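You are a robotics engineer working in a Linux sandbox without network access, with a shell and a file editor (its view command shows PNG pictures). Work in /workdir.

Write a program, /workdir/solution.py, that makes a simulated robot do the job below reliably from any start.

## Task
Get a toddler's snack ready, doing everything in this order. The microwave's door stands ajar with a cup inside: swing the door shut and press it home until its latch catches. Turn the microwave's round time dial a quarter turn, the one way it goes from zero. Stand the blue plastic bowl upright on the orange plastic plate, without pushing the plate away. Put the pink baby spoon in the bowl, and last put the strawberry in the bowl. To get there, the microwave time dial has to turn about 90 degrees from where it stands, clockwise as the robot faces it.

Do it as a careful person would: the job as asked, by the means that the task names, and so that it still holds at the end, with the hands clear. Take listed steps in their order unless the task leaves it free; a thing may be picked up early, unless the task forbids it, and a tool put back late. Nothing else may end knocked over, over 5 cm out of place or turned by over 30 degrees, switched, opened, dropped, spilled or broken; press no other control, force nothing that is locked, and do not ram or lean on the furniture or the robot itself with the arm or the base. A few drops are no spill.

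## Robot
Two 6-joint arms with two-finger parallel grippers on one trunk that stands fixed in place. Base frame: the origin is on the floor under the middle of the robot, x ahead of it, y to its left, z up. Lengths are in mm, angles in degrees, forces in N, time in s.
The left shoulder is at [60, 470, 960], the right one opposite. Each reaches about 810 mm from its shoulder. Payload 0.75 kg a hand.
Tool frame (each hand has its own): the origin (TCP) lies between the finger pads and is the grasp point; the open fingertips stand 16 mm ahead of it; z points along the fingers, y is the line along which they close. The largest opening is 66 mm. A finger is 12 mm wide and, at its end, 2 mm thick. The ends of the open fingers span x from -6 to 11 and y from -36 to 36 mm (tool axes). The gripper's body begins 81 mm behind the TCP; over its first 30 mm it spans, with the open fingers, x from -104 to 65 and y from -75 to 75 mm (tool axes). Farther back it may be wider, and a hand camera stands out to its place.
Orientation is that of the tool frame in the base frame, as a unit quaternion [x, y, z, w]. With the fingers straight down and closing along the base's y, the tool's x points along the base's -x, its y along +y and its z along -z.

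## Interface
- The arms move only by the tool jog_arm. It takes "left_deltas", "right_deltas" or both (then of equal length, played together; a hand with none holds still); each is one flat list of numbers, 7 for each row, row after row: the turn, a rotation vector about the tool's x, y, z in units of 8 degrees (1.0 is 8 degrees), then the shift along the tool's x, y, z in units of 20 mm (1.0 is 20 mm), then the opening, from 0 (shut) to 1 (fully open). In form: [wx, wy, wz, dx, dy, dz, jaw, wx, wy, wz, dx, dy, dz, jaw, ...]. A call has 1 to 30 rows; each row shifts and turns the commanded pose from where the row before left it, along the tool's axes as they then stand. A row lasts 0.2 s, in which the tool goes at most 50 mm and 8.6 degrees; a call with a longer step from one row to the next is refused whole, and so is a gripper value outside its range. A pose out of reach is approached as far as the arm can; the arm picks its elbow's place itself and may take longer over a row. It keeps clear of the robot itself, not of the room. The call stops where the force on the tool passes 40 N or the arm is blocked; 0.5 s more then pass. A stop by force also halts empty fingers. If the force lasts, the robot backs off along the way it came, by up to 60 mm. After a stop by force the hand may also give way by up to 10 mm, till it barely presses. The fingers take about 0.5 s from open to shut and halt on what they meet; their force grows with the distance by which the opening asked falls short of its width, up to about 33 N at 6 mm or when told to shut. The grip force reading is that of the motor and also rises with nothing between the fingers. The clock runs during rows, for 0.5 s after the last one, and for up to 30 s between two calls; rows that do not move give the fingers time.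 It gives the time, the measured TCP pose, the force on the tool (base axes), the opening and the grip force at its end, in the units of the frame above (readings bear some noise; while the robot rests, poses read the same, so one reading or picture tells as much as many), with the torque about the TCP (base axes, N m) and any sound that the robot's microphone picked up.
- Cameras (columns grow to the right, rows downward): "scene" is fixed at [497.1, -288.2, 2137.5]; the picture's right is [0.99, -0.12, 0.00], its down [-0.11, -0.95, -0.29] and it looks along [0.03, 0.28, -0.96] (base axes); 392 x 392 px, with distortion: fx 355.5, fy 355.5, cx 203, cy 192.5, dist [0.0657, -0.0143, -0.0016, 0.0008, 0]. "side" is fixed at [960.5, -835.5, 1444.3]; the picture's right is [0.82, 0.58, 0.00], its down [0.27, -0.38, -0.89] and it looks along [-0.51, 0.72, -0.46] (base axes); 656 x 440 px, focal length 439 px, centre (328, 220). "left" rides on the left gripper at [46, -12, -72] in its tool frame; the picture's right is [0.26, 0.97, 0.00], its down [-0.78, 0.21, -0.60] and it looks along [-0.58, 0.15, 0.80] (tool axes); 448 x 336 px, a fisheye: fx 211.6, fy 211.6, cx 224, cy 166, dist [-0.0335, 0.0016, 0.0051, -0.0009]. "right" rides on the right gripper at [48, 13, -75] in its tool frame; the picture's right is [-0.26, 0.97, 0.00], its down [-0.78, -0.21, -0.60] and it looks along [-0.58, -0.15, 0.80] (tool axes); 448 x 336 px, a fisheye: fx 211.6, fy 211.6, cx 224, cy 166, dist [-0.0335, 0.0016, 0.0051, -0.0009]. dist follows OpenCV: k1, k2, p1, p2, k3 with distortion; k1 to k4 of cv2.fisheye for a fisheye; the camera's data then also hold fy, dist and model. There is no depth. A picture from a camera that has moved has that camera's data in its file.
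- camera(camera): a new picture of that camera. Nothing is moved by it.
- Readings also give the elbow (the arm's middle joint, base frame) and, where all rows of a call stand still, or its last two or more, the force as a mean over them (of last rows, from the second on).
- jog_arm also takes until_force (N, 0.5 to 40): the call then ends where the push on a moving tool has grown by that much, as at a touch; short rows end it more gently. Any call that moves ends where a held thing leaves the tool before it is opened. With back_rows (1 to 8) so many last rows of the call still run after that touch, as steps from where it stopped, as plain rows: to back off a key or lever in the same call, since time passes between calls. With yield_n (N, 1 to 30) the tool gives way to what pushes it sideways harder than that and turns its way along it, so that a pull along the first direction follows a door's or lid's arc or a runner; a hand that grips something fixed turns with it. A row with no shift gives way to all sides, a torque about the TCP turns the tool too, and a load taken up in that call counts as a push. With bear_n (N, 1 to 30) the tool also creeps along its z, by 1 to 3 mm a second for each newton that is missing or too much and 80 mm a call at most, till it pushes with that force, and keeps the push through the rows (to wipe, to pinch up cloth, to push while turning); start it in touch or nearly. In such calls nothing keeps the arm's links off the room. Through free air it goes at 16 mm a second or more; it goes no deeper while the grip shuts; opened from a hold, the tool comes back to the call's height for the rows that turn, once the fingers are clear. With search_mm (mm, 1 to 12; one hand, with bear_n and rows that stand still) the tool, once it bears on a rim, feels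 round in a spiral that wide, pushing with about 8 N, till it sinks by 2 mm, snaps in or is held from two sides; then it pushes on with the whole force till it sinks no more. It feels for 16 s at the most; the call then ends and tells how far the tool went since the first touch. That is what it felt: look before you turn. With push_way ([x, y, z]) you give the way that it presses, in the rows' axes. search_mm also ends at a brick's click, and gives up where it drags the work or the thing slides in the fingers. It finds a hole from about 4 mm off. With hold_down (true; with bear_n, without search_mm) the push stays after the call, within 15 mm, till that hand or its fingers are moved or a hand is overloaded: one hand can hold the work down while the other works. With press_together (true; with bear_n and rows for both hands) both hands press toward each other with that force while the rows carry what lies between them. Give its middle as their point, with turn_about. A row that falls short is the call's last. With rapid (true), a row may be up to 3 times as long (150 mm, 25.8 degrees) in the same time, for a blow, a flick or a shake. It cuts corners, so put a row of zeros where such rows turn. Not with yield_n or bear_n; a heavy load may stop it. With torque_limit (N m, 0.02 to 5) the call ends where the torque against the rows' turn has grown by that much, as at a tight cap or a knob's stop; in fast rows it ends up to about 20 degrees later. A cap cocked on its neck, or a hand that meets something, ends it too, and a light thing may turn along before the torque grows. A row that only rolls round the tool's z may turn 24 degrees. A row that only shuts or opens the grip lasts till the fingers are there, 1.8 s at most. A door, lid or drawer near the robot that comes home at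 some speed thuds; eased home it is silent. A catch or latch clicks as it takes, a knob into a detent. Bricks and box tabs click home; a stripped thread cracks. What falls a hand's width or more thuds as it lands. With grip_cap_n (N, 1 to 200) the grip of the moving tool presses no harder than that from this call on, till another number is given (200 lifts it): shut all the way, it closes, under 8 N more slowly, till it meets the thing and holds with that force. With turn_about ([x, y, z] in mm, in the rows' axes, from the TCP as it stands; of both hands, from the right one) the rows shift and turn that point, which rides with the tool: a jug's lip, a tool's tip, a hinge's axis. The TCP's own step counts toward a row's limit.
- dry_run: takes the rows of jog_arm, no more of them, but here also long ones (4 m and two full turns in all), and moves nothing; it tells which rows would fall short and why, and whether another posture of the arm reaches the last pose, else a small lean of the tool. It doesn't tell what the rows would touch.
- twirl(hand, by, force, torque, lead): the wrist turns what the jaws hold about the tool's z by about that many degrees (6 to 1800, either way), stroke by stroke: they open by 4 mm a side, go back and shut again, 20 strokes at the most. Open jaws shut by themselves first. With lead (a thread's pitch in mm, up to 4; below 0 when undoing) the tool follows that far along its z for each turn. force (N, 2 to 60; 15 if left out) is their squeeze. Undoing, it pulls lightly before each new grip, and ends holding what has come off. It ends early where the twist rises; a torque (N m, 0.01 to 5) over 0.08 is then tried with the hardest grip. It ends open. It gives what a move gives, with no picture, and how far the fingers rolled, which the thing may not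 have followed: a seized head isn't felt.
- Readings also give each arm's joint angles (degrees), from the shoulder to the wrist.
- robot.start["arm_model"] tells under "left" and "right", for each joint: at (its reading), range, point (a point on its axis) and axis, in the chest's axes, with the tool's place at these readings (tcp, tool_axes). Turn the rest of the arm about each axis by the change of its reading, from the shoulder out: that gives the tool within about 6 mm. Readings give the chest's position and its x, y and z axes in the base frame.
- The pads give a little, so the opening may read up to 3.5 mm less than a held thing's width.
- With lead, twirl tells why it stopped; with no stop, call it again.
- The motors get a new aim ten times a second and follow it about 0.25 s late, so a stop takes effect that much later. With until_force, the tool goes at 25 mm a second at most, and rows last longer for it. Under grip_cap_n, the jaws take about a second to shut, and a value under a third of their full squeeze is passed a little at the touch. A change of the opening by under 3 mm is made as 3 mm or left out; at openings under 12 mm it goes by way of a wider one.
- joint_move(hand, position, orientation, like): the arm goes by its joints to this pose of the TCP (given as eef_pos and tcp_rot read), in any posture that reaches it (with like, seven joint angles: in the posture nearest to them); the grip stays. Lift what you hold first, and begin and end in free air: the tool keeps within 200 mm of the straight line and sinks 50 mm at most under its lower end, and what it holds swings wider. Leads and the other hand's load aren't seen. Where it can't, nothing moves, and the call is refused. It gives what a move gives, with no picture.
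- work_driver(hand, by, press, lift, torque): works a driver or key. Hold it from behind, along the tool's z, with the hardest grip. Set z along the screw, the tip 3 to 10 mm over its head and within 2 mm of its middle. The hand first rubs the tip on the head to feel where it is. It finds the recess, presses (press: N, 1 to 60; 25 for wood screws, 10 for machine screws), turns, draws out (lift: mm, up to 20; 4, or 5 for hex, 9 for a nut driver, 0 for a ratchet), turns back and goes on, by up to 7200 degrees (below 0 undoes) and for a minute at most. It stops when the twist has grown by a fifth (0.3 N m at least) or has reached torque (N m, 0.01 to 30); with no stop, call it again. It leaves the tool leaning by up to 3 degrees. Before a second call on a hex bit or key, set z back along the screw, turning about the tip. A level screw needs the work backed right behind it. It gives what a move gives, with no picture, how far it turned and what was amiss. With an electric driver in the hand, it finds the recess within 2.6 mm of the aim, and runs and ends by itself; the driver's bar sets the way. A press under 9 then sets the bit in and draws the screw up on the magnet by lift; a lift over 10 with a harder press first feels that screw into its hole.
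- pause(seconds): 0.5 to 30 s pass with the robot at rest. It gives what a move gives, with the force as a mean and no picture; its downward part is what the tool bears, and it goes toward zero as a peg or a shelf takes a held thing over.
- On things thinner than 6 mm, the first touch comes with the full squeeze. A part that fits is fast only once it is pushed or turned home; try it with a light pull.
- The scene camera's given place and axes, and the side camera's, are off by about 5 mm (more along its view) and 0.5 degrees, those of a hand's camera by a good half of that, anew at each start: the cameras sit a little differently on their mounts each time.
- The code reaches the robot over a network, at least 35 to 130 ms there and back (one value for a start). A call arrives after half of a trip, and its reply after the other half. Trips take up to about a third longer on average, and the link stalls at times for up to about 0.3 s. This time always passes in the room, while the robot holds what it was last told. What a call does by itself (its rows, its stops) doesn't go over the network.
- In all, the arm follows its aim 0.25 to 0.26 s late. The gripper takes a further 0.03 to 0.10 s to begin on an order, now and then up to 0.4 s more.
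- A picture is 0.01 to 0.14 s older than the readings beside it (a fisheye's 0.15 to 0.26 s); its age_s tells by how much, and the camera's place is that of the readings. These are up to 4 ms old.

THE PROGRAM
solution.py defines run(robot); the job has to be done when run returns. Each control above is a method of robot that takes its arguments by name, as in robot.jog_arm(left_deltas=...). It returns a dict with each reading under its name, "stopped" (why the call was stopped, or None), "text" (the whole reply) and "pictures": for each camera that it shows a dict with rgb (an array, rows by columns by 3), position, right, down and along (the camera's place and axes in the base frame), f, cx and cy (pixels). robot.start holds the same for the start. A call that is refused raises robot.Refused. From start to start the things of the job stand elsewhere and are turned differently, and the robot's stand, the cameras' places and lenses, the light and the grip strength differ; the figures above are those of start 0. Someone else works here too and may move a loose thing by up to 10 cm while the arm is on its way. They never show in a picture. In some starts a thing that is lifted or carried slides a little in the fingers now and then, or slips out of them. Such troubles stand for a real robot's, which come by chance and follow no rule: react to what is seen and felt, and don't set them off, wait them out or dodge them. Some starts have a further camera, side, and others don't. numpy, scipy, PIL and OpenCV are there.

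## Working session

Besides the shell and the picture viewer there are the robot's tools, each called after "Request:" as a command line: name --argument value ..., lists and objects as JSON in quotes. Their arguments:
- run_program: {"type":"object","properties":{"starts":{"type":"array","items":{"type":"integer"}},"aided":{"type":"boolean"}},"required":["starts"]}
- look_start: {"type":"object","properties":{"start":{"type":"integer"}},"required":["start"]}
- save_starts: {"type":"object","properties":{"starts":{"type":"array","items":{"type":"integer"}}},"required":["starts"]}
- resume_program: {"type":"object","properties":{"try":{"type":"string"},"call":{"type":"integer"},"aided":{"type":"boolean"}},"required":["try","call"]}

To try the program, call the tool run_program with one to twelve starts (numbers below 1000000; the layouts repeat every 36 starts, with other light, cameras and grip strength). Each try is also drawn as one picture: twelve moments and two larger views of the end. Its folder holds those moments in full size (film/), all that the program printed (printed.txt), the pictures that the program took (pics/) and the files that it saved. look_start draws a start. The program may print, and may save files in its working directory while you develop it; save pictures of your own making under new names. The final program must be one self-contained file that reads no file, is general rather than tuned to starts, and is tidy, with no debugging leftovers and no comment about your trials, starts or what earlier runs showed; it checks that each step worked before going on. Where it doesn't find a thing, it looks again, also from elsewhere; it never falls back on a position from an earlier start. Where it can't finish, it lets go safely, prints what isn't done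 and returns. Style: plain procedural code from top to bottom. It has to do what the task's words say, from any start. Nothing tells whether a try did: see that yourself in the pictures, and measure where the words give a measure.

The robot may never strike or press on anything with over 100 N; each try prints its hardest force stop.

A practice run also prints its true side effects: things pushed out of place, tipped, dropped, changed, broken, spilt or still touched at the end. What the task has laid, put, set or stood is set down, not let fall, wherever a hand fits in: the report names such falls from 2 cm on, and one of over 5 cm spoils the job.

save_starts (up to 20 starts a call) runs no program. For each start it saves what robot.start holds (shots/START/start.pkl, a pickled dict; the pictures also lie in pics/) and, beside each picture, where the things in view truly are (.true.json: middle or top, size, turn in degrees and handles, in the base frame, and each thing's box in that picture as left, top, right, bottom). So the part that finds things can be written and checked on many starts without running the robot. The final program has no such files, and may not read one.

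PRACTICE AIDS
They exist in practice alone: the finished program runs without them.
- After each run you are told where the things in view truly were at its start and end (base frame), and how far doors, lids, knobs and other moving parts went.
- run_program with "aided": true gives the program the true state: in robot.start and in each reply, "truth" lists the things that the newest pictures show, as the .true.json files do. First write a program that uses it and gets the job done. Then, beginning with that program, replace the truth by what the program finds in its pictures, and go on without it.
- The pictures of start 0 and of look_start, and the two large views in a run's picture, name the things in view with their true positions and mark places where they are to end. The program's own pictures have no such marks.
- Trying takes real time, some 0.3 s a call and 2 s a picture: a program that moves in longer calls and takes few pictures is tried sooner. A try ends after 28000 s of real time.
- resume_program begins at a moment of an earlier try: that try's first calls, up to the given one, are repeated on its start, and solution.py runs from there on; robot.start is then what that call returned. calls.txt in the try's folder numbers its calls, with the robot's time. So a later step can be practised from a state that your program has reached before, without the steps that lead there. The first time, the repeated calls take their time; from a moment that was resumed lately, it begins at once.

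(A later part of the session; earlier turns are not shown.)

View /workdir/pics/sheet0.png

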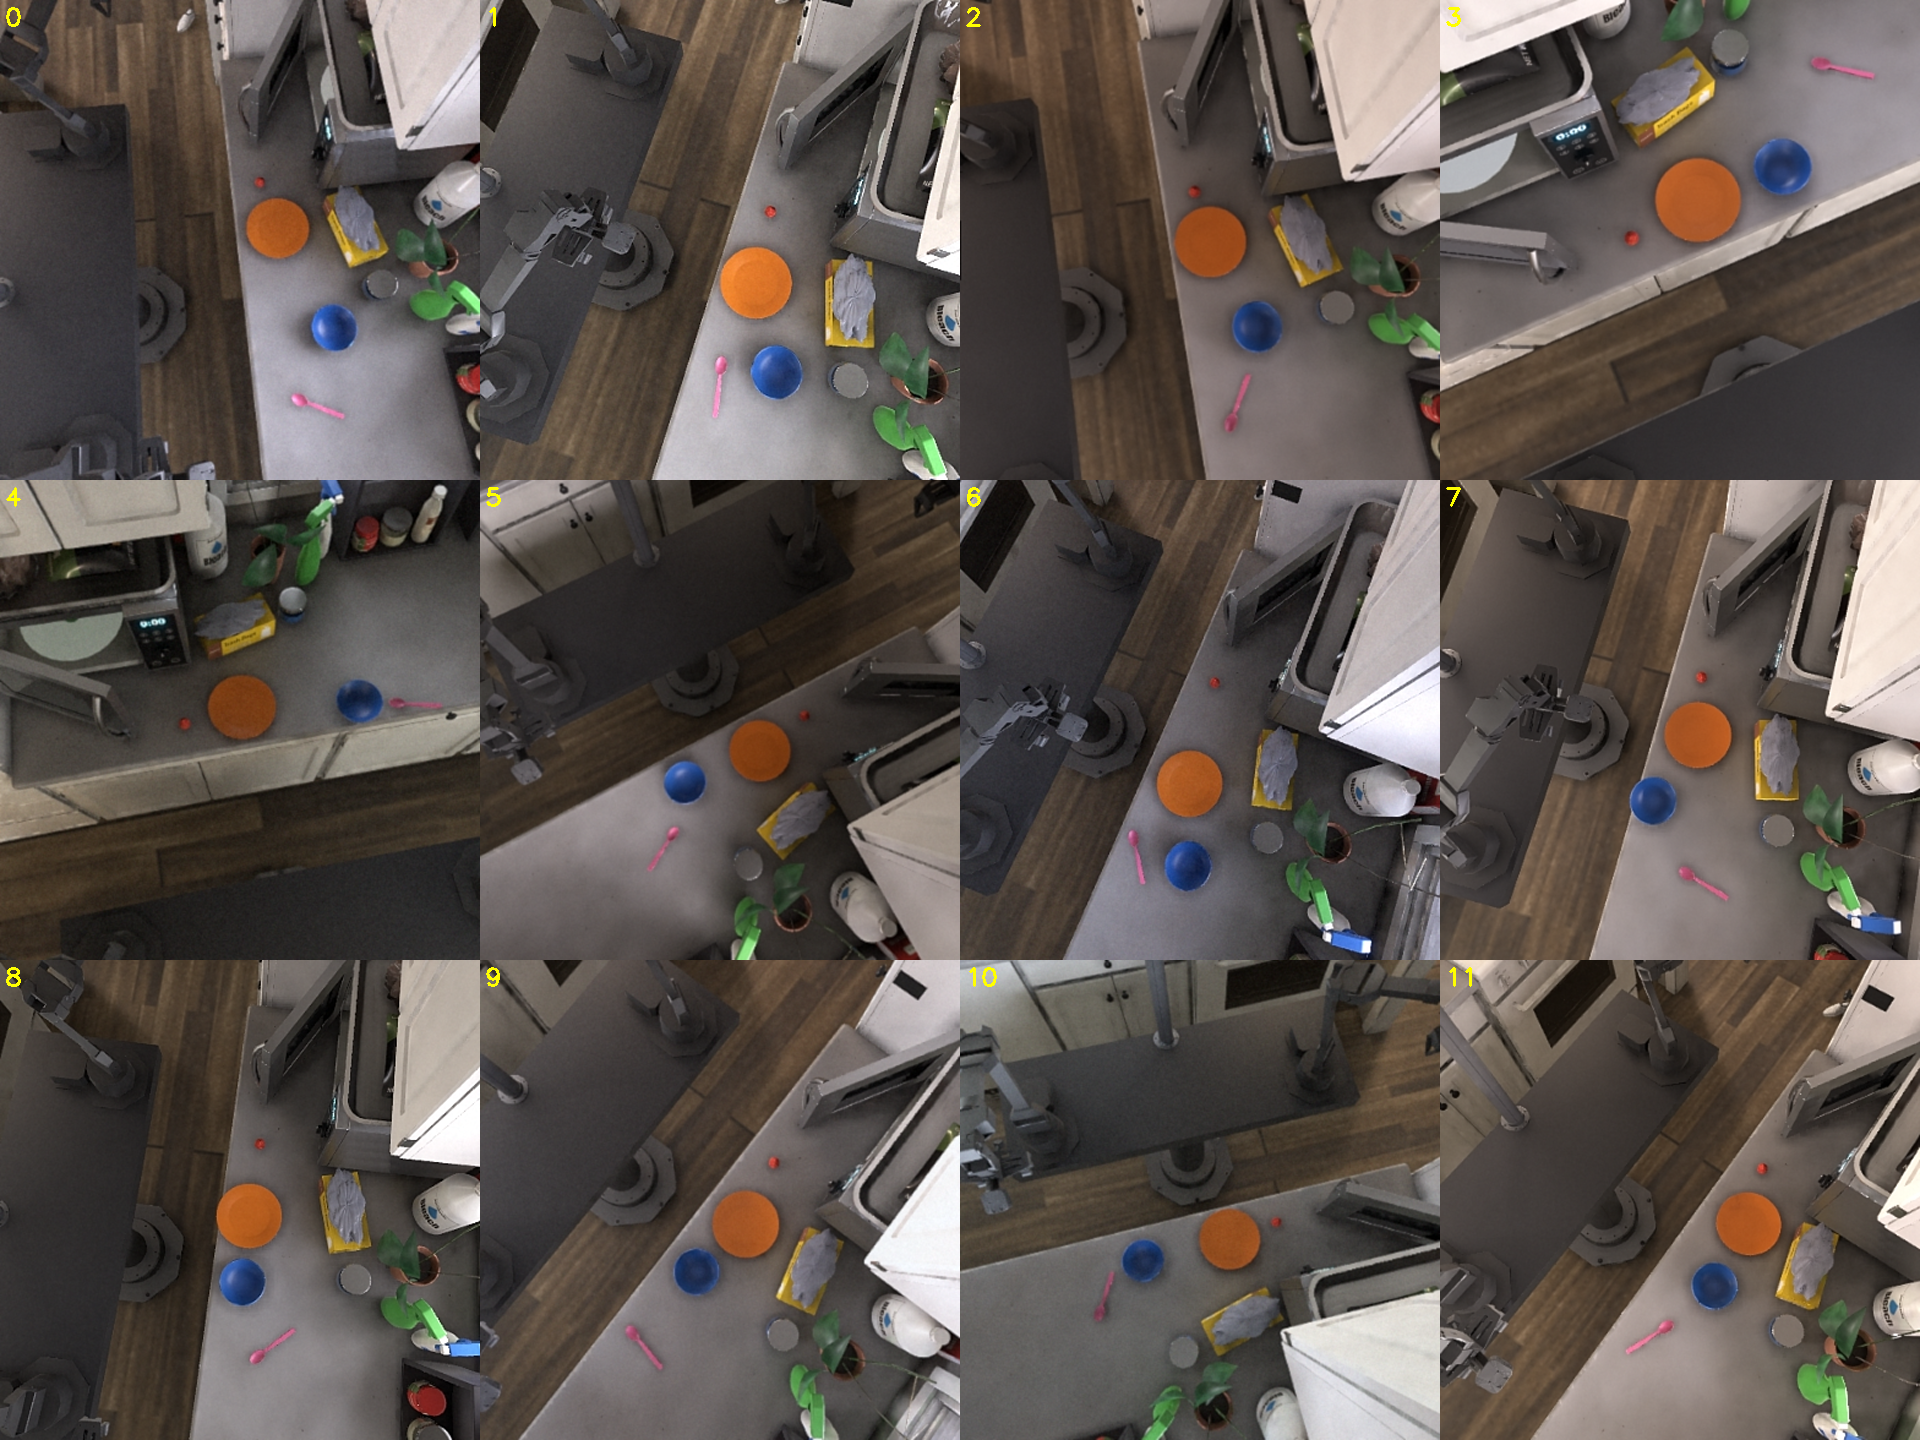

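View /workdir/pics/sheet1.png

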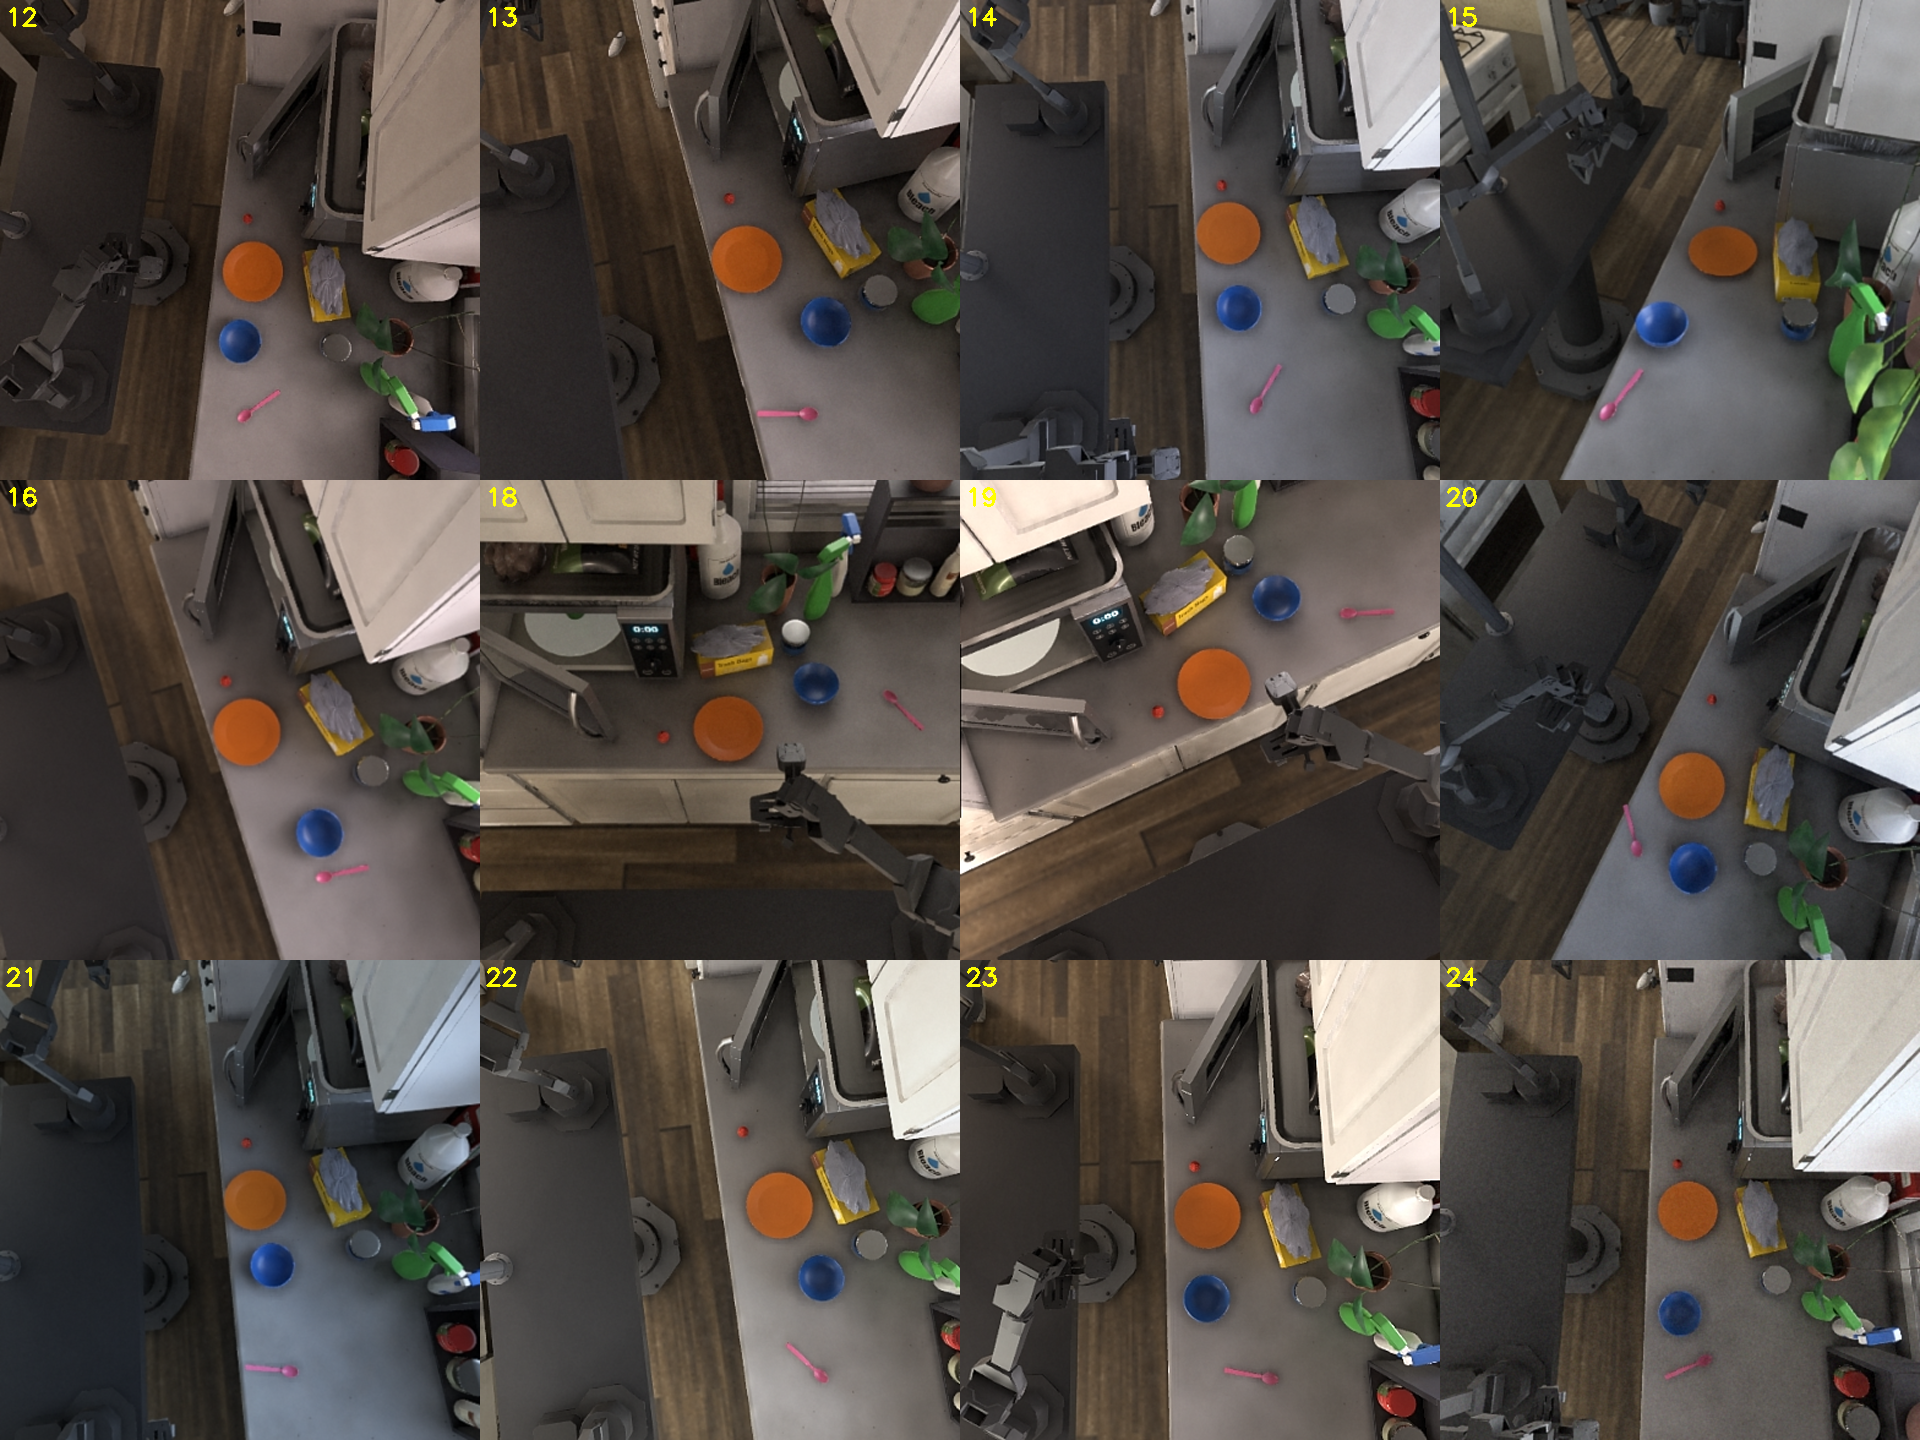

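View /workdir/pics/sheet2.png

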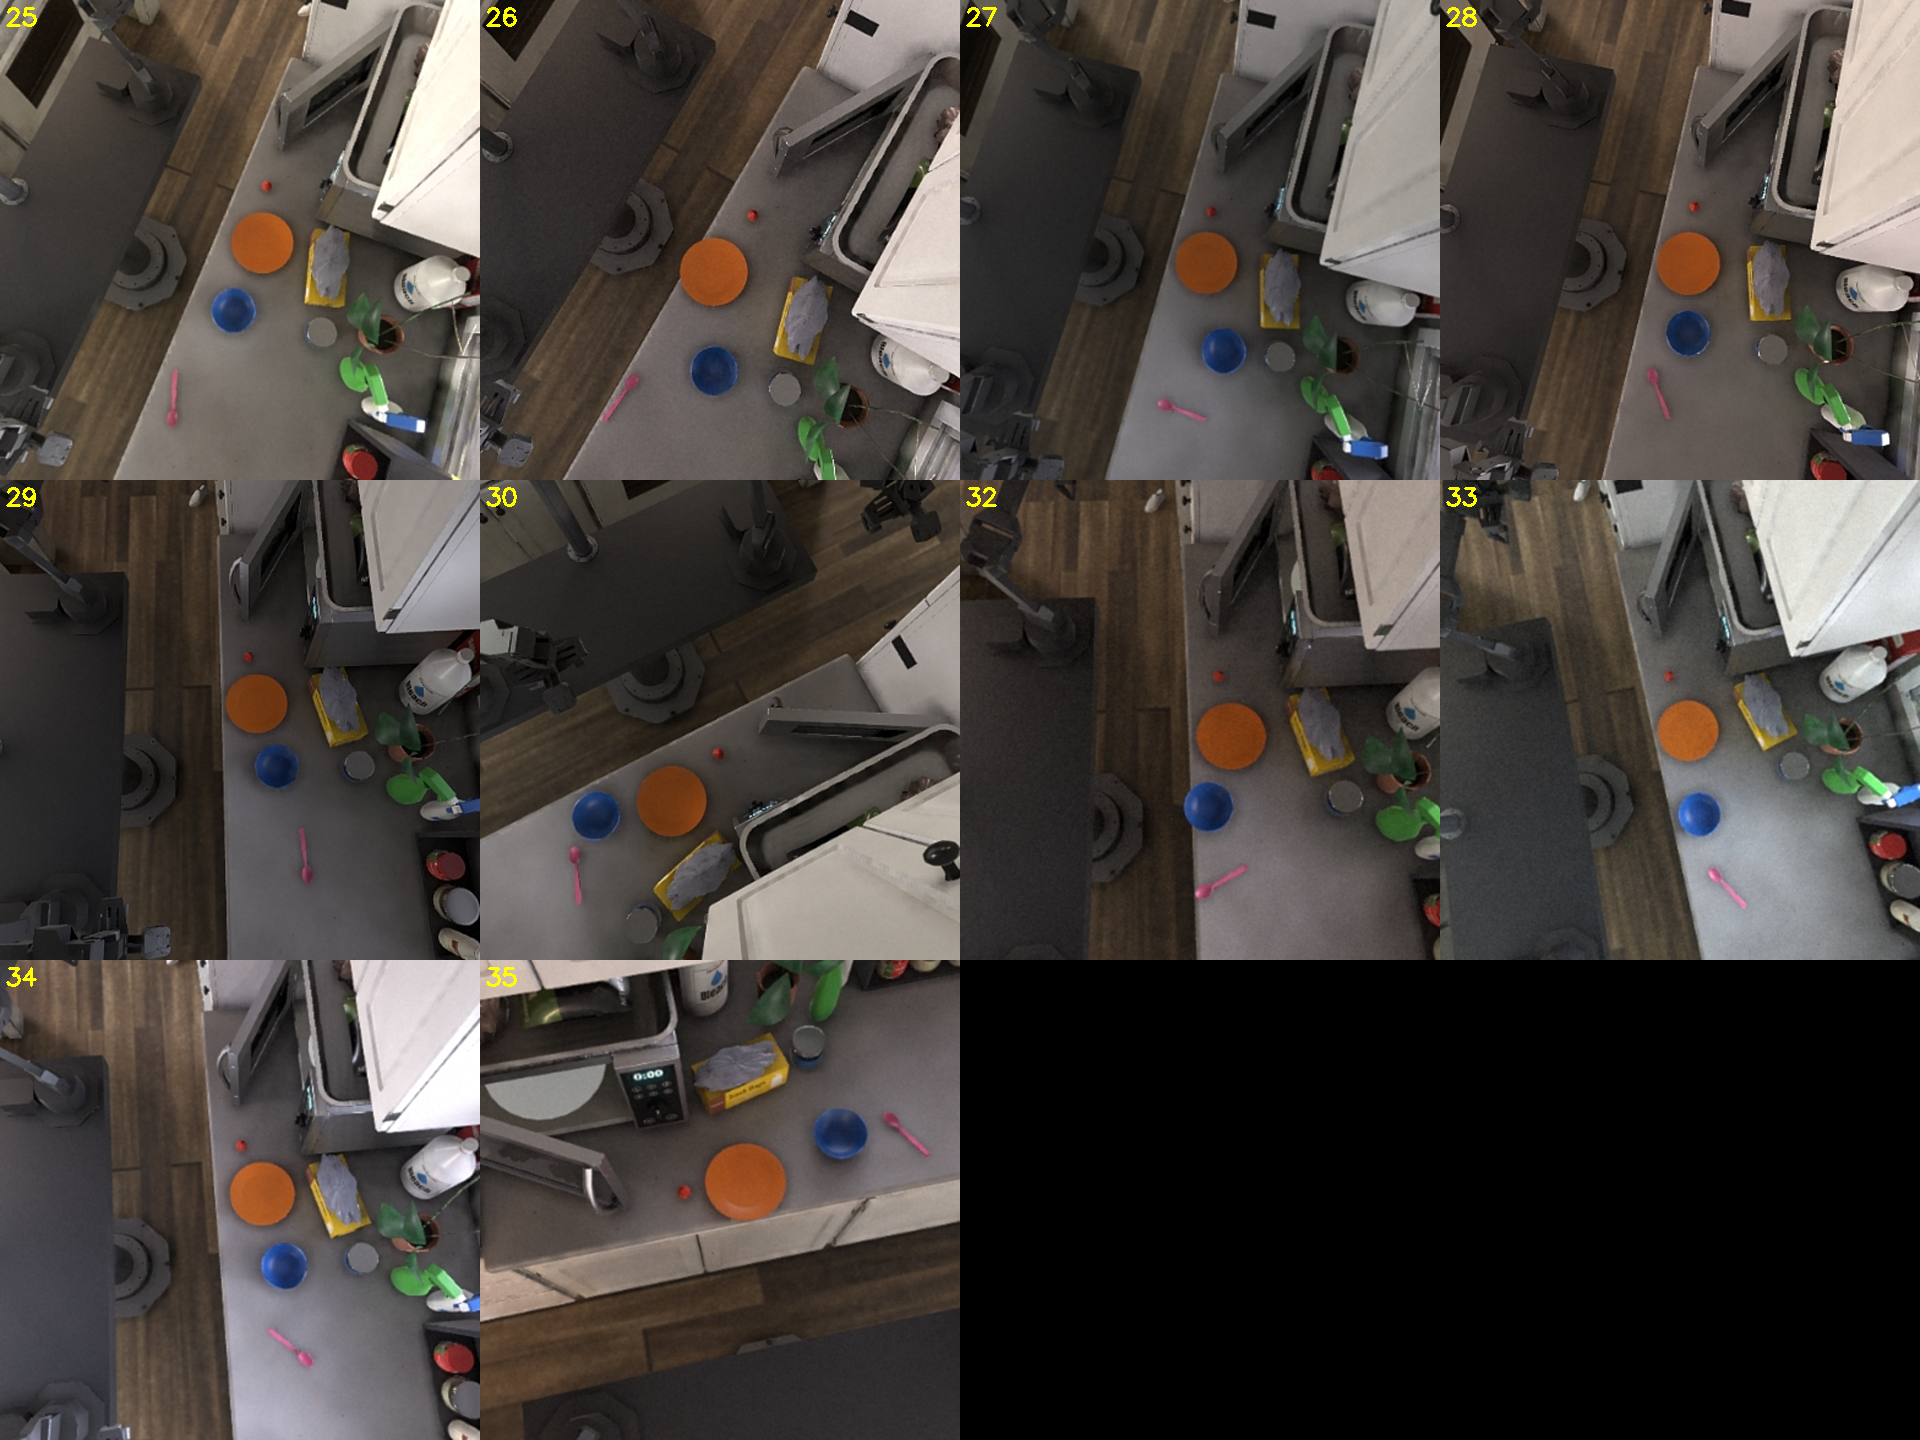

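```bash
cd /workdir; cat > sheet.py <<'E'
import pickle,os,cv2,sys
import numpy as np
cam=sys.argv[1]; ns=[int(a) for a in sys.argv[2:]]
ims=[]
for n in ns:
    s=pickle.load(open(f'shots/{n}/start.pkl','rb'))
    im=s['pictures'][cam]['rgb'][:,:,::-1].copy()
    im=cv2.resize(im,(640,440),interpolation=cv2.INTER_CUBIC)
    cv2.putText(im,str(n),(5,25),0,0.8,(0,255,255),2)
    ims.append(im)
while len(ims)%3: ims.append(ims[0]*0)
cv2.imwrite(f'pics/sheet.png',np.vstack([np.hstack(ims[i:i+3]) for i in range(0,len(ims),3)]))
E
python3 sheet.py side 1 2 3 4 5 15 19 20 30
```

```text
(no output)
```

View /workdir/pics/sheet.png

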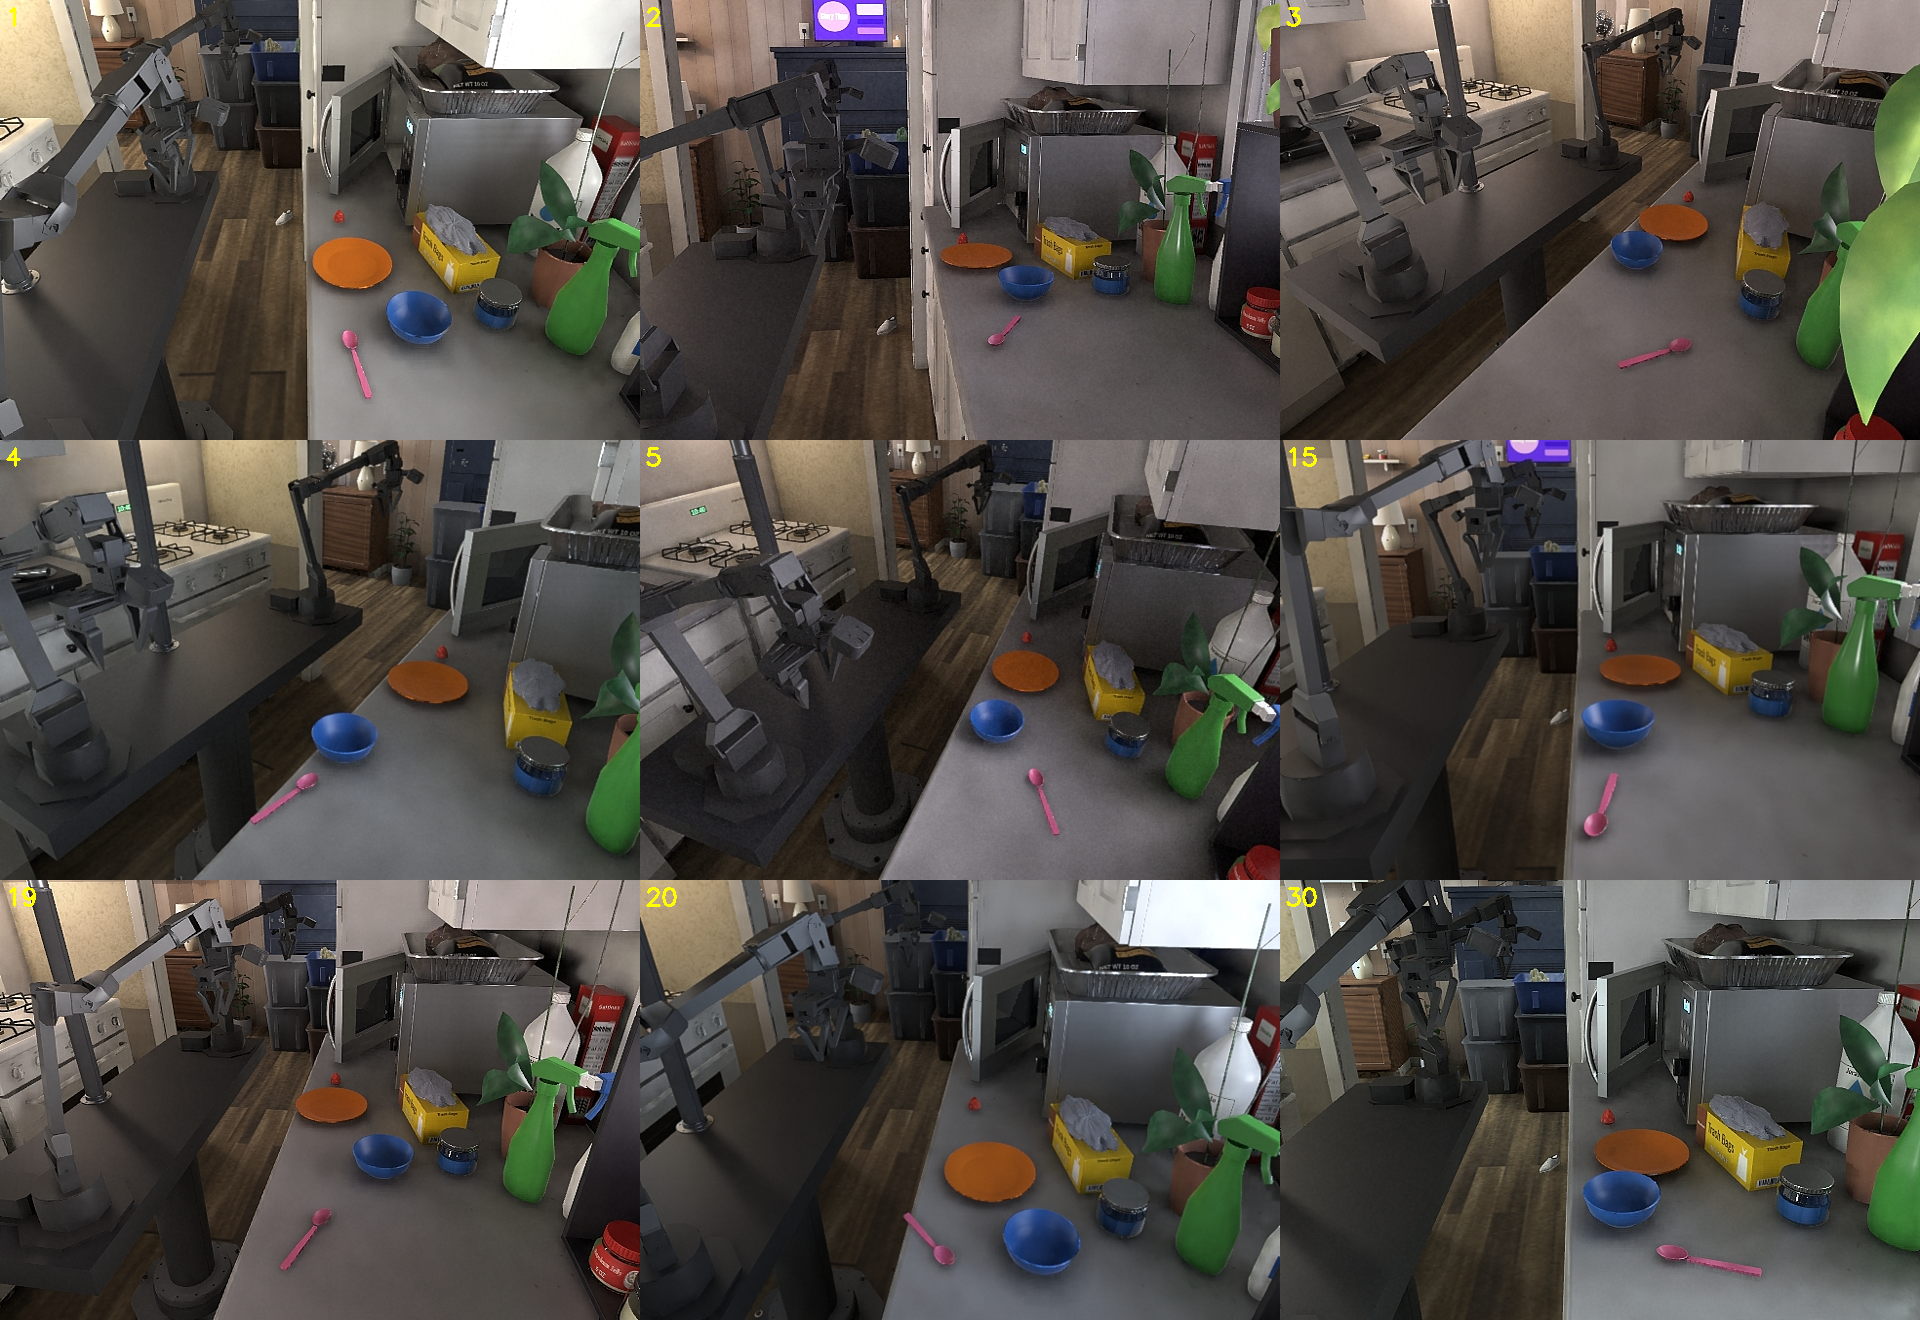

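```bash
cd /workdir; cat > solution.py <<'E'
import numpy as np, pickle
from scipy.spatial.transform import Rotation as Rot
LOG=[]
def pose(r,h): return np.array(r[h+'_eef_pos'],float), Rot.from_quat(r[h+'_tcp_rot']).as_matrix()
def frame(tilt,az,roll=0):
    return (Rot.from_euler('z',az,degrees=True)*Rot.from_euler('y',180-tilt,degrees=True)*Rot.from_euler('z',roll,degrees=True)).as_matrix()
def rows(p0,R0,p1,R1,jaw,step=30,turn=7):
    w=Rot.from_matrix(R0.T@R1).as_rotvec()
    n=int(max(1,np.ceil(np.linalg.norm(p1-p0)/step),np.ceil(np.degrees(np.linalg.norm(w))/turn)))
    out=[];R=R0
    for i in range(n):
        out+=list(np.degrees(w)/n/8)+list(R.T@(p1-p0)/n/20)+[jaw]
        R=R@Rot.from_rotvec(w/n).as_matrix()
    return [float(x) for x in out]
def run(robot):
    r=robot.start
    cmd={h:pose(r,h) for h in('left','right')}
    def show(r,h,tag):
        p,R=pose(r,h)
        print(tag,'t',r['time_s'],'p',p,'err',(p-cmd[h][0]).round(1),'rot',np.degrees(Rot.from_matrix(R@cmd[h][1].T).as_rotvec()).round(1),'F',r[h+'_contact_force'],'w',r[h+'_width'],r['stopped'],list(r.get('pictures',{})))
        LOG.append((tag,r))
    def go(h,p,R,jaw=1,**k):
        p=np.array(p,float)
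        r=robot.jog_arm(**{h+'_deltas':rows(*cmd[h],p,R,jaw)},**k)
        cmd[h]=(p,R); show(r,h,'go'); return r
    r=robot.jog_arm(left_deltas=[0,0,0,0,0,0,1]); print(r['text']); print(r.keys()); show(r,'left','zero')
    r=go('left',[380,330,1150],frame(70,0))
    for i in range(3):
        r=robot.jog_arm(left_deltas=[0,0,0,0,0,0,1]); show(r,'left','zero')
    r=robot.camera(camera='left'); print(r['text']); print(r.keys()); LOG.append(('cam',r))
    r=go('left',[420,250,1120],frame(65,0)); LOG.append(('cam',robot.camera(camera='left')))
    r=go('left',[520,230,1080],frame(70,0)); LOG.append(('cam',robot.camera(camera='left')))
    r=go('left',[620,230,1060],frame(75,0)); LOG.append(('cam',robot.camera(camera='left')))
    r=go('left',[680,250,1050],frame(80,0)); LOG.append(('cam',robot.camera(camera='left')))
    LOG.append(('cam',robot.camera(camera='side')))
    LOG.append(('cam',robot.camera(camera='scene')))
    r=go('left',[420,230,1120],frame(65,0))
    d=robot.dry_run(left_deltas=[0,0,0,0,0,25,1]); print(d)
    r=go('right',[520,-330,1100],frame(20,20)); LOG.append(('cam',robot.camera(camera='right')))
    r=go('right',[620,-400,1000],frame(25,5)); LOG.append(('cam',robot.camera(camera='right')))
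    r=go('right',[640,-260,1030],frame(40,20)); LOG.append(('cam',robot.camera(camera='right')))
    r=go('right',[670,-245,990],frame(40,20)); LOG.append(('cam',robot.camera(camera='right')))
    LOG.append(('cam',robot.camera(camera='side')))
    r=robot.pause(seconds=2); show(r,'right','pause'); print(r['text'])
    pickle.dump(LOG,open('log.pkl','wb'))
E
```

```text
(no output)
```

Request:
run_program --starts '[0]' --aided true

```text
start 0: the program ran to its end; ended at 25 s after 28 calls; force stops 0; side effects: none; picture: runs/003_start0/film.png
truly, at the start (base frame, mm): microwave door middle [667.0, 506.0, 1067.0], turned to 30.0 degrees (shut 0.0, open 88.0); microwave time dial middle [748.0, 250.0, 1033.0], turned to 0.0 degrees (shut 0.0, open 240.0); plastic bowl middle [732.0, -220.0, 938.0], turned 7.0 degrees; plastic plate middle [623.0, 79.0, 926.0], turned -69.0 degrees; baby spoon middle [662.0, -410.0, 919.0], turned 64.0 degrees; plastic bowl top [732.0, -220.0, 920.0], turned 7.0 degrees; strawberry middle [590.0, 230.0, 931.0], turned -90.0 degrees; corner cupboard middle door middle [547.0, 929.0, 1112.0], turned to 0.0 degrees (shut 0.0, open 100.0)
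truly, at the end (base frame, mm): microwave door middle [667.0, 506.0, 1067.0], turned to 30.0 degrees (shut 0.0, open 88.0); microwave time dial middle [748.0, 250.0, 1033.0], turned to 0.0 degrees (shut 0.0, open 240.0); plastic bowl middle [732.0, -220.0, 938.0], turned 7.0 degrees; plastic plate middle [623.0, 79.0, 926.0], turned -69.0 degrees; baby spoon middle [662.0, -410.0, 919.0], turned 64.0 degrees; plastic bowl top [732.0, -220.0, 920.0], turned 7.0 degrees; strawberry middle [590.0, 230.0, 931.0], turned -90.0 degrees; jar candle middle [875.0, -122.0, 948.0], turned -90.0 degrees; spray bottle middle [991.0, -199.0, 1045.0], turned 125.0 degrees; microwave 6 minute key middle [757.0, 220.0, 1090.0], slid to -0.0 (shut 0.0, open 2.0); microwave 3 minute key middle [757.0, 220.0, 1120.0], slid to -0.0 (shut 0.0, open 2.0); microwave 5 minute key middle [757.0, 250.0, 1090.0], slid to -0.0 (shut 0.0, open 2.0); microwave 2 minute key middle [757.0, 250.0, 1120.0], slid to -0.0 (shut 0.0, open 2.0); trash bag box middle [835.0, 50.0, 955.0], turned -76.0 degrees; microwave 4 minute key middle [757.0, 280.0, 1090.0], slid to -0.0 (shut 0.0, open 2.0); microwave 1 minute key middle [757.0, 280.0, 1120.0], slid to -0.0 (shut 0.0, open 2.0)
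truly, parts that move: microwave door turns from 0 (shut) to 88 (open) degrees: 30 at the start, 30 to 30 on the way, 30 at the end; microwave time dial turns from 0 (shut) to 240 (open) degrees: 0 at the start, 0 to 0 on the way, 0 at the end; corner cupboard middle door turns from 0 (shut) to 100 (open) degrees: 0 at the start, 0 to 0 on the way, 0 at the end; microwave 1 minute key slides from 0 (shut) to 2 (open) mm: -0 at the start, -0 to -0 on the way, -0 at the end; microwave 4 minute key slides from 0 (shut) to 2 (open) mm: -0 at the start, -0 to -0 on the way, -0 at the end; microwave 2 minute key slides from 0 (shut) to 2 (open) mm: -0 at the start, -0 to -0 on the way, -0 at the end; microwave 5 minute key slides from 0 (shut) to 2 (open) mm: -0 at the start, -0 to -0 on the way, -0 at the end; microwave 3 minute key slides from 0 (shut) to 2 (open) mm: -0 at the start, -0 to -0 on the way, -0 at the end
 {'name': 'microwave 2 minute key', 'centre': [757.0, 250.0, 1120.0], 'handles': [[755.0, 250.0, 1120.0]], 'moves': 'slides', 'axis': [1.0, 0.0, 0.0], 'now': -0.0, 'shut_open': [0.0, 2.0]}, {'name': 'microwave 5 minute key', 'centre': [757.0, 250.0, 1090.0], 'handles': [[755.0, 250.0, 1090.0]], 'moves': 'slides', 'axis': [1.0, 0.0, 0.0], 'now': -0.0, 'shut_open': [0.0, 2.0]}, {'name': 'microwave 1 minute key', 'centre': [757.0, 280.0, 1120.0], 'handles': [[755.0, 280.0, 1120.0]], 'moves': 'slides', 'axis': [1.0, 0.0, 0.0], 'now': -0.0, 'shut_open': [0.0, 2.0]}, {'name': 'microwave 4 minute key', 'centre': [757.0, 280.0, 1090.0], 'handles': [[755.0, 280.0, 1090.0]], 'moves': 'slides', 'axis': [1.0, 0.0, 0.0], 'now': -0.0, 'shut_open': [0.0, 2.0]}, {'name': 'microwave start key', 'centre': [757.0, 224.0, 970.0], 'handles': [[755.0, 224.0, 970.0]], 'moves': 'slides',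 'axis': [1.0, 0.0, 0.0], 'now': -0.0, 'shut_open': [0.0, 2.0]}, {'name': 'microwave stop key', 'centre': [757.0, 275.0, 970.0], 'handles': [[755.0, 275.0, 970.0]], 'moves': 'slides', 'axis': [1.0, 0.0, 0.0], 'now': -0.0, 'shut_open': [0.0, 2.0]}], 'pictures': {}}
go t 17.3 p [ 516.5 -332.7 1098. ] err [-3.5 -2.7 -2. ] rot [-0.4  0.8 -0.5] F [-15.6, -5.4, -8.5] w 66.0 None []
go t 19.2 p [ 617.  -398.4  998.6] err [-3.   1.6 -1.4] rot [-0.2  1.   0.4] F [-20.0, -2.6, -4.6] w 66.0 None []
go t 20.9 p [ 638.2 -262.8 1025.9] err [-1.8 -2.8 -4.1] rot [-0.6  1.  -0.4] F [-19.6, -6.9, -4.3] w 66.0 None []
go t 22.0 p [ 668.2 -247.8  985.1] err [-1.8 -2.8 -4.9] rot [-0.8  0.9  0.1] F [-20.9, -9.2, -2.3] w 66.0 None []
pause t 24.8 p [ 669.2 -247.2  985.7] err [-0.8 -2.2 -4.3] rot [-0.7  0.8  0.1] F [-18.3, -7.3, -2.2] w 66.0 None []
time_s: 24.8
left_eef_pos: [422.6, 226.9, 1108.5]
left_tcp_rot: [0.007, 0.847, 0.013, 0.531]
left_contact_force: [6.6, -8.3, -0.1]
left_mean force: [7.13, -7.95, -0.88]
left_wrist_torque: [-0.05, -0.1, -0.2]
left_width: 66.0
left_grip_force: 0.1
left_joint angles: [53.4, -8.5, 0.0, 111.9, -67.5, 52.3, 85.3]
left_elbow: [68.9, 458.3, 1265.0]
right_eef_pos: [669.2, -247.2, 985.7]
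right_tcp_rot: [-0.166, 0.928, 0.055, 0.329]
right_contact_force: [-18.3, -7.3, -2.2]
right_mean force: [-19.51, -7.81, -2.51]
right_wrist_torque: [-0.05, 0.33, 0.03]
right_width: 66.0
right_grip_force: 0.1
right_joint angles: [20.2, 35.9, 0.0, 59.3, -0.4, 45.8, 0.0]
right_elbow: [269.9, -393.1, 1168.1]
chest position: [-0.1, -0.1, 960.0]
chest axes: [[1.0, 0.0, 0.0], [0.0, 1.0, 0.0], [0.0, 0.0, 1.0]]
```

```bash
cd /workdir; ls runs/003_start0 runs/003_start0/pics; cut -c1-260 runs/003_start0/printed.txt | head -70; cat runs/003_start0/calls.txt | cut -c1-150 | head -8
cat > mont.py <<'E'
import sys,cv2,numpy as np
# mont.py out cols scale files...
out,cols,sc=sys.argv[1],int(sys.argv[2]),float(sys.argv[3])
ims=[]
for f in sys.argv[4:]:
    im=cv2.imread(f); im=cv2.resize(im,None,fx=sc,fy=sc,interpolation=cv2.INTER_CUBIC)
    cv2.putText(im,f.split('/')[-1][:-4] if 'runs' not in f else f.split('/')[1][4:]+' '+f.split('/')[-1][:-4],(5,16),0,0.5,(0,255,255),1); ims.append(im)
H=max(i.shape[0] for i in ims);W=max(i.shape[1] for i in ims)
ims=[cv2.copyMakeBorder(i,0,H-i.shape[0],0,W-i.shape[1],0) for i in ims]
while len(ims)%cols: ims.append(ims[0]*0)
cv2.imwrite(out,np.vstack([np.hstack(ims[i:i+cols]) for i in range(0,len(ims),cols)]))
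E
python3 mont.py pics/m.png 3 1.4 $(ls runs/003_start0/pics/*_left.png | grep -v 000_) $(ls runs/003_start0/pics/*_right.png| grep -v 000_)
```

```text
runs/003_start0:
calls.txt
film
film.png
log.pkl
pics
printed.txt
solution.py

runs/003_start0/pics:
000_left.json
000_left.png
000_right.json
000_right.png
000_scene.json
000_scene.png
000_side.json
000_side.png
007_left.json
007_left.png
009_left.json
009_left.png
011_left.json
011_left.png
014_left.json
014_left.png
016_left.json
016_left.png
017_side.json
017_side.png
018_scene.json
018_scene.png
022_right.json
022_right.png
025_right.json
025_right.png
027_right.json
027_right.png
029_right.json
029_right.png
030_side.json
030_side.png
time_s: 0.8
left_eef_pos: [226.4, 683.4, 1166.7]
left_tcp_rot: [0.0, 1.0, -0.011, -0.009]
left_contact_force: [-2.3, -2.8, -4.7]
left_mean force: [-1.82, -2.31, -3.82]
left_wrist_torque: [0.25, -0.07, 0.01]
left_width: 66.0
left_grip_force: 0.1
left_joint angles: [-52.0, -12.4, 0.0, 82.9, 0.0, 111.2, -52.0]
left_elbow: [56.1, 464.8, 1266.1]
right_eef_pos: [300.5, -469.8, 1158.6]
right_tcp_rot: [0.002, 1.0, 0.001, -0.003]
right_contact_force: [-1.8, -1.4, -2.0]
right_mean force: [-0.66, -0.81, -1.38]
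right_wrist_torque: [0.02, -0.28, 0.06]
right_width: 66.0
right_grip_force: 0.1
right_joint angles: [0.0, -19.2, 0.0, 90.7, 0.1, 108.9, 0.2]
right_elbow: [18.1, -470.0, 1263.2]
left joints allow a turn about the tool's z of: [120.0, -220.0]
chest position: [-0.1, -0.1, 960.0]
chest axes: [[1.0, 0.0, 0.0], [0.0, 1.0, 0.0], [0.0, 0.0, 1.0]]
dict_keys(['stopped', 'text', 'time_s', 'left_eef_pos', 'left_tcp_rot', 'left_contact_force', 'left_mean force', 'left_wrist_torque', 'left_width', 'left_grip_force', 'left_joint angles', 'left_elbow', 'right_eef_pos', 'right_tcp_rot', 'right_contact_force', '
zero t 0.8 p [ 226.4  683.4 1166.7] err [0.  0.  0.1] rot [0. 0. 0.] F [-2.3, -2.8, -4.7] w 66.0 None []
go t 4.0 p [ 378.3  332.  1152.2] err [-1.7  2.   2.2] rot [-0.  -0.   0.4] F [0.4, -0.8, 7.4] w 66.0 None []
zero t 4.8 p [ 378.8  330.9 1152.1] err [-1.2  0.9  2.1] rot [ 0.2 -0.2  0.1] F [1.0, 1.3, 6.4] w 66.0 None []
zero t 5.6 p [ 378.8  330.9 1151.8] err [-1.2  0.9  1.8] rot [ 0.3 -0.2  0.2] F [-1.1, 1.2, 6.2] w 66.0 None []
zero t 6.4 p [ 378.9  330.4 1151.5] err [-1.1  0.4  1.5] rot [ 0.3 -0.2  0.2] F [0.1, 0.7, 6.0] w 66.0 None []
taken
dict_keys(['stopped', 'text', 'taken', 'truth', 'pictures'])
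go t 7.9 p [ 417.9  253.4 1114.9] err [-2.1  3.4 -5.1] rot [ 1.2  0.2 -0. ] F [-6.8, 11.3, -6.3] w 66.0 None []
go t 9.4 p [ 516.1  231.4 1074.5] err [-3.9  1.4 -5.5] rot [1.1 0.8 0.1] F [-12.0, 9.0, -2.3] w 66.0 None []
go t 10.9 p [ 615.9  230.8 1052.8] err [-4.1  0.8 -7.2] rot [0.9 0.8 0.4] F [-15.0, 8.2, 0.2] w 66.0 None []
go t 12.2 p [ 676.3  250.4 1042.6] err [-3.7  0.4 -7.4] rot [1.  0.9 0.2] F [-17.3, 7.0, 1.3] w 66.0 None []
go t 14.9 p [ 425.   226.1 1109.5] err [  5.   -3.9 -10.5] rot [1.7 0.6 0. ] F [10.2, -12.7, 2.3] w 66.0 None []
{'stopped': None, 'text': 'left hand would fall short: row 1 (row 1: joint 2 at its end (1 is at the shoulder); short by 90.0 mm and 0.0 degrees; no clear posture reaches the last pose from here)', 'left hand would fall short': 'row 1 (row 1: joint 2 at its en
go t 17.3 p [ 516.5 -332.7 1098. ] err [-3.5 -2.7 -2. ] rot [-0.4  0.8 -0.5] F [-15.6, -5.4, -8.5] w 66.0 None []
go t 19.2 p [ 617.  -398.4  998.6] err [-3.   1.6 -1.4] rot [-0.2  1.   0.4] F [-20.0, -2.6, -4.6] w 66.0 None []
go t 20.9 p [ 638.2 -262.8 1025.9] err [-1.8 -2.8 -4.1] rot [-0.6  1.  -0.4] F [-19.6, -6.9, -4.3] w 66.0 None []
go t 22.0 p [ 668.2 -247.8  985.1] err [-1.8 -2.8 -4.9] rot [-0.8  0.9  0.1] F [-20.9, -9.2, -2.3] w 66.0 None []
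pause t 24.8 p [ 669.2 -247.2  985.7] err [-0.8 -2.2 -4.3] rot [-0.7  0.8  0.1] F [-18.3, -7.3, -2.2] w 66.0 None []
time_s: 24.8
left_eef_pos: [422.6, 226.9, 1108.5]
left_tcp_rot: [0.007, 0.847, 0.013, 0.531]
left_contact_force: [6.6, -8.3, -0.1]
left_mean force: [7.13, -7.95, -0.88]
left_wrist_torque: [-0.05, -0.1, -0.2]
left_width: 66.0
left_grip_force: 0.1
left_joint angles: [53.4, -8.5, 0.0, 111.9, -67.5, 52.3, 85.3]
left_elbow: [68.9, 458.3, 1265.0]
right_eef_pos: [669.2, -247.2, 985.7]
right_tcp_rot: [-0.166, 0.928, 0.055, 0.329]
right_contact_force: [-18.3, -7.3, -2.2]
right_mean force: [-19.51, -7.81, -2.51]
right_wrist_torque: [-0.05, 0.33, 0.03]
right_width: 66.0
right_grip_force: 0.1
right_joint angles: [20.2, 35.9, 0.0, 59.3, -0.4, 45.8, 0.0]
right_elbow: [269.9, -393.1, 1168.1]
chest position: [-0.1, -0.1, 960.0]
chest axes: [[1.0, 0.0, 0.0], [0.0, 1.0, 0.0], [0.0, 0.0, 1.0]]
1 0.8 s jog_arm
2 4.0 s jog_arm
3 4.8 s jog_arm
4 5.6 s jog_arm
5 6.4 s jog_arm
6 6.5 s camera
7 7.9 s jog_arm
8 8.0 s camera
```

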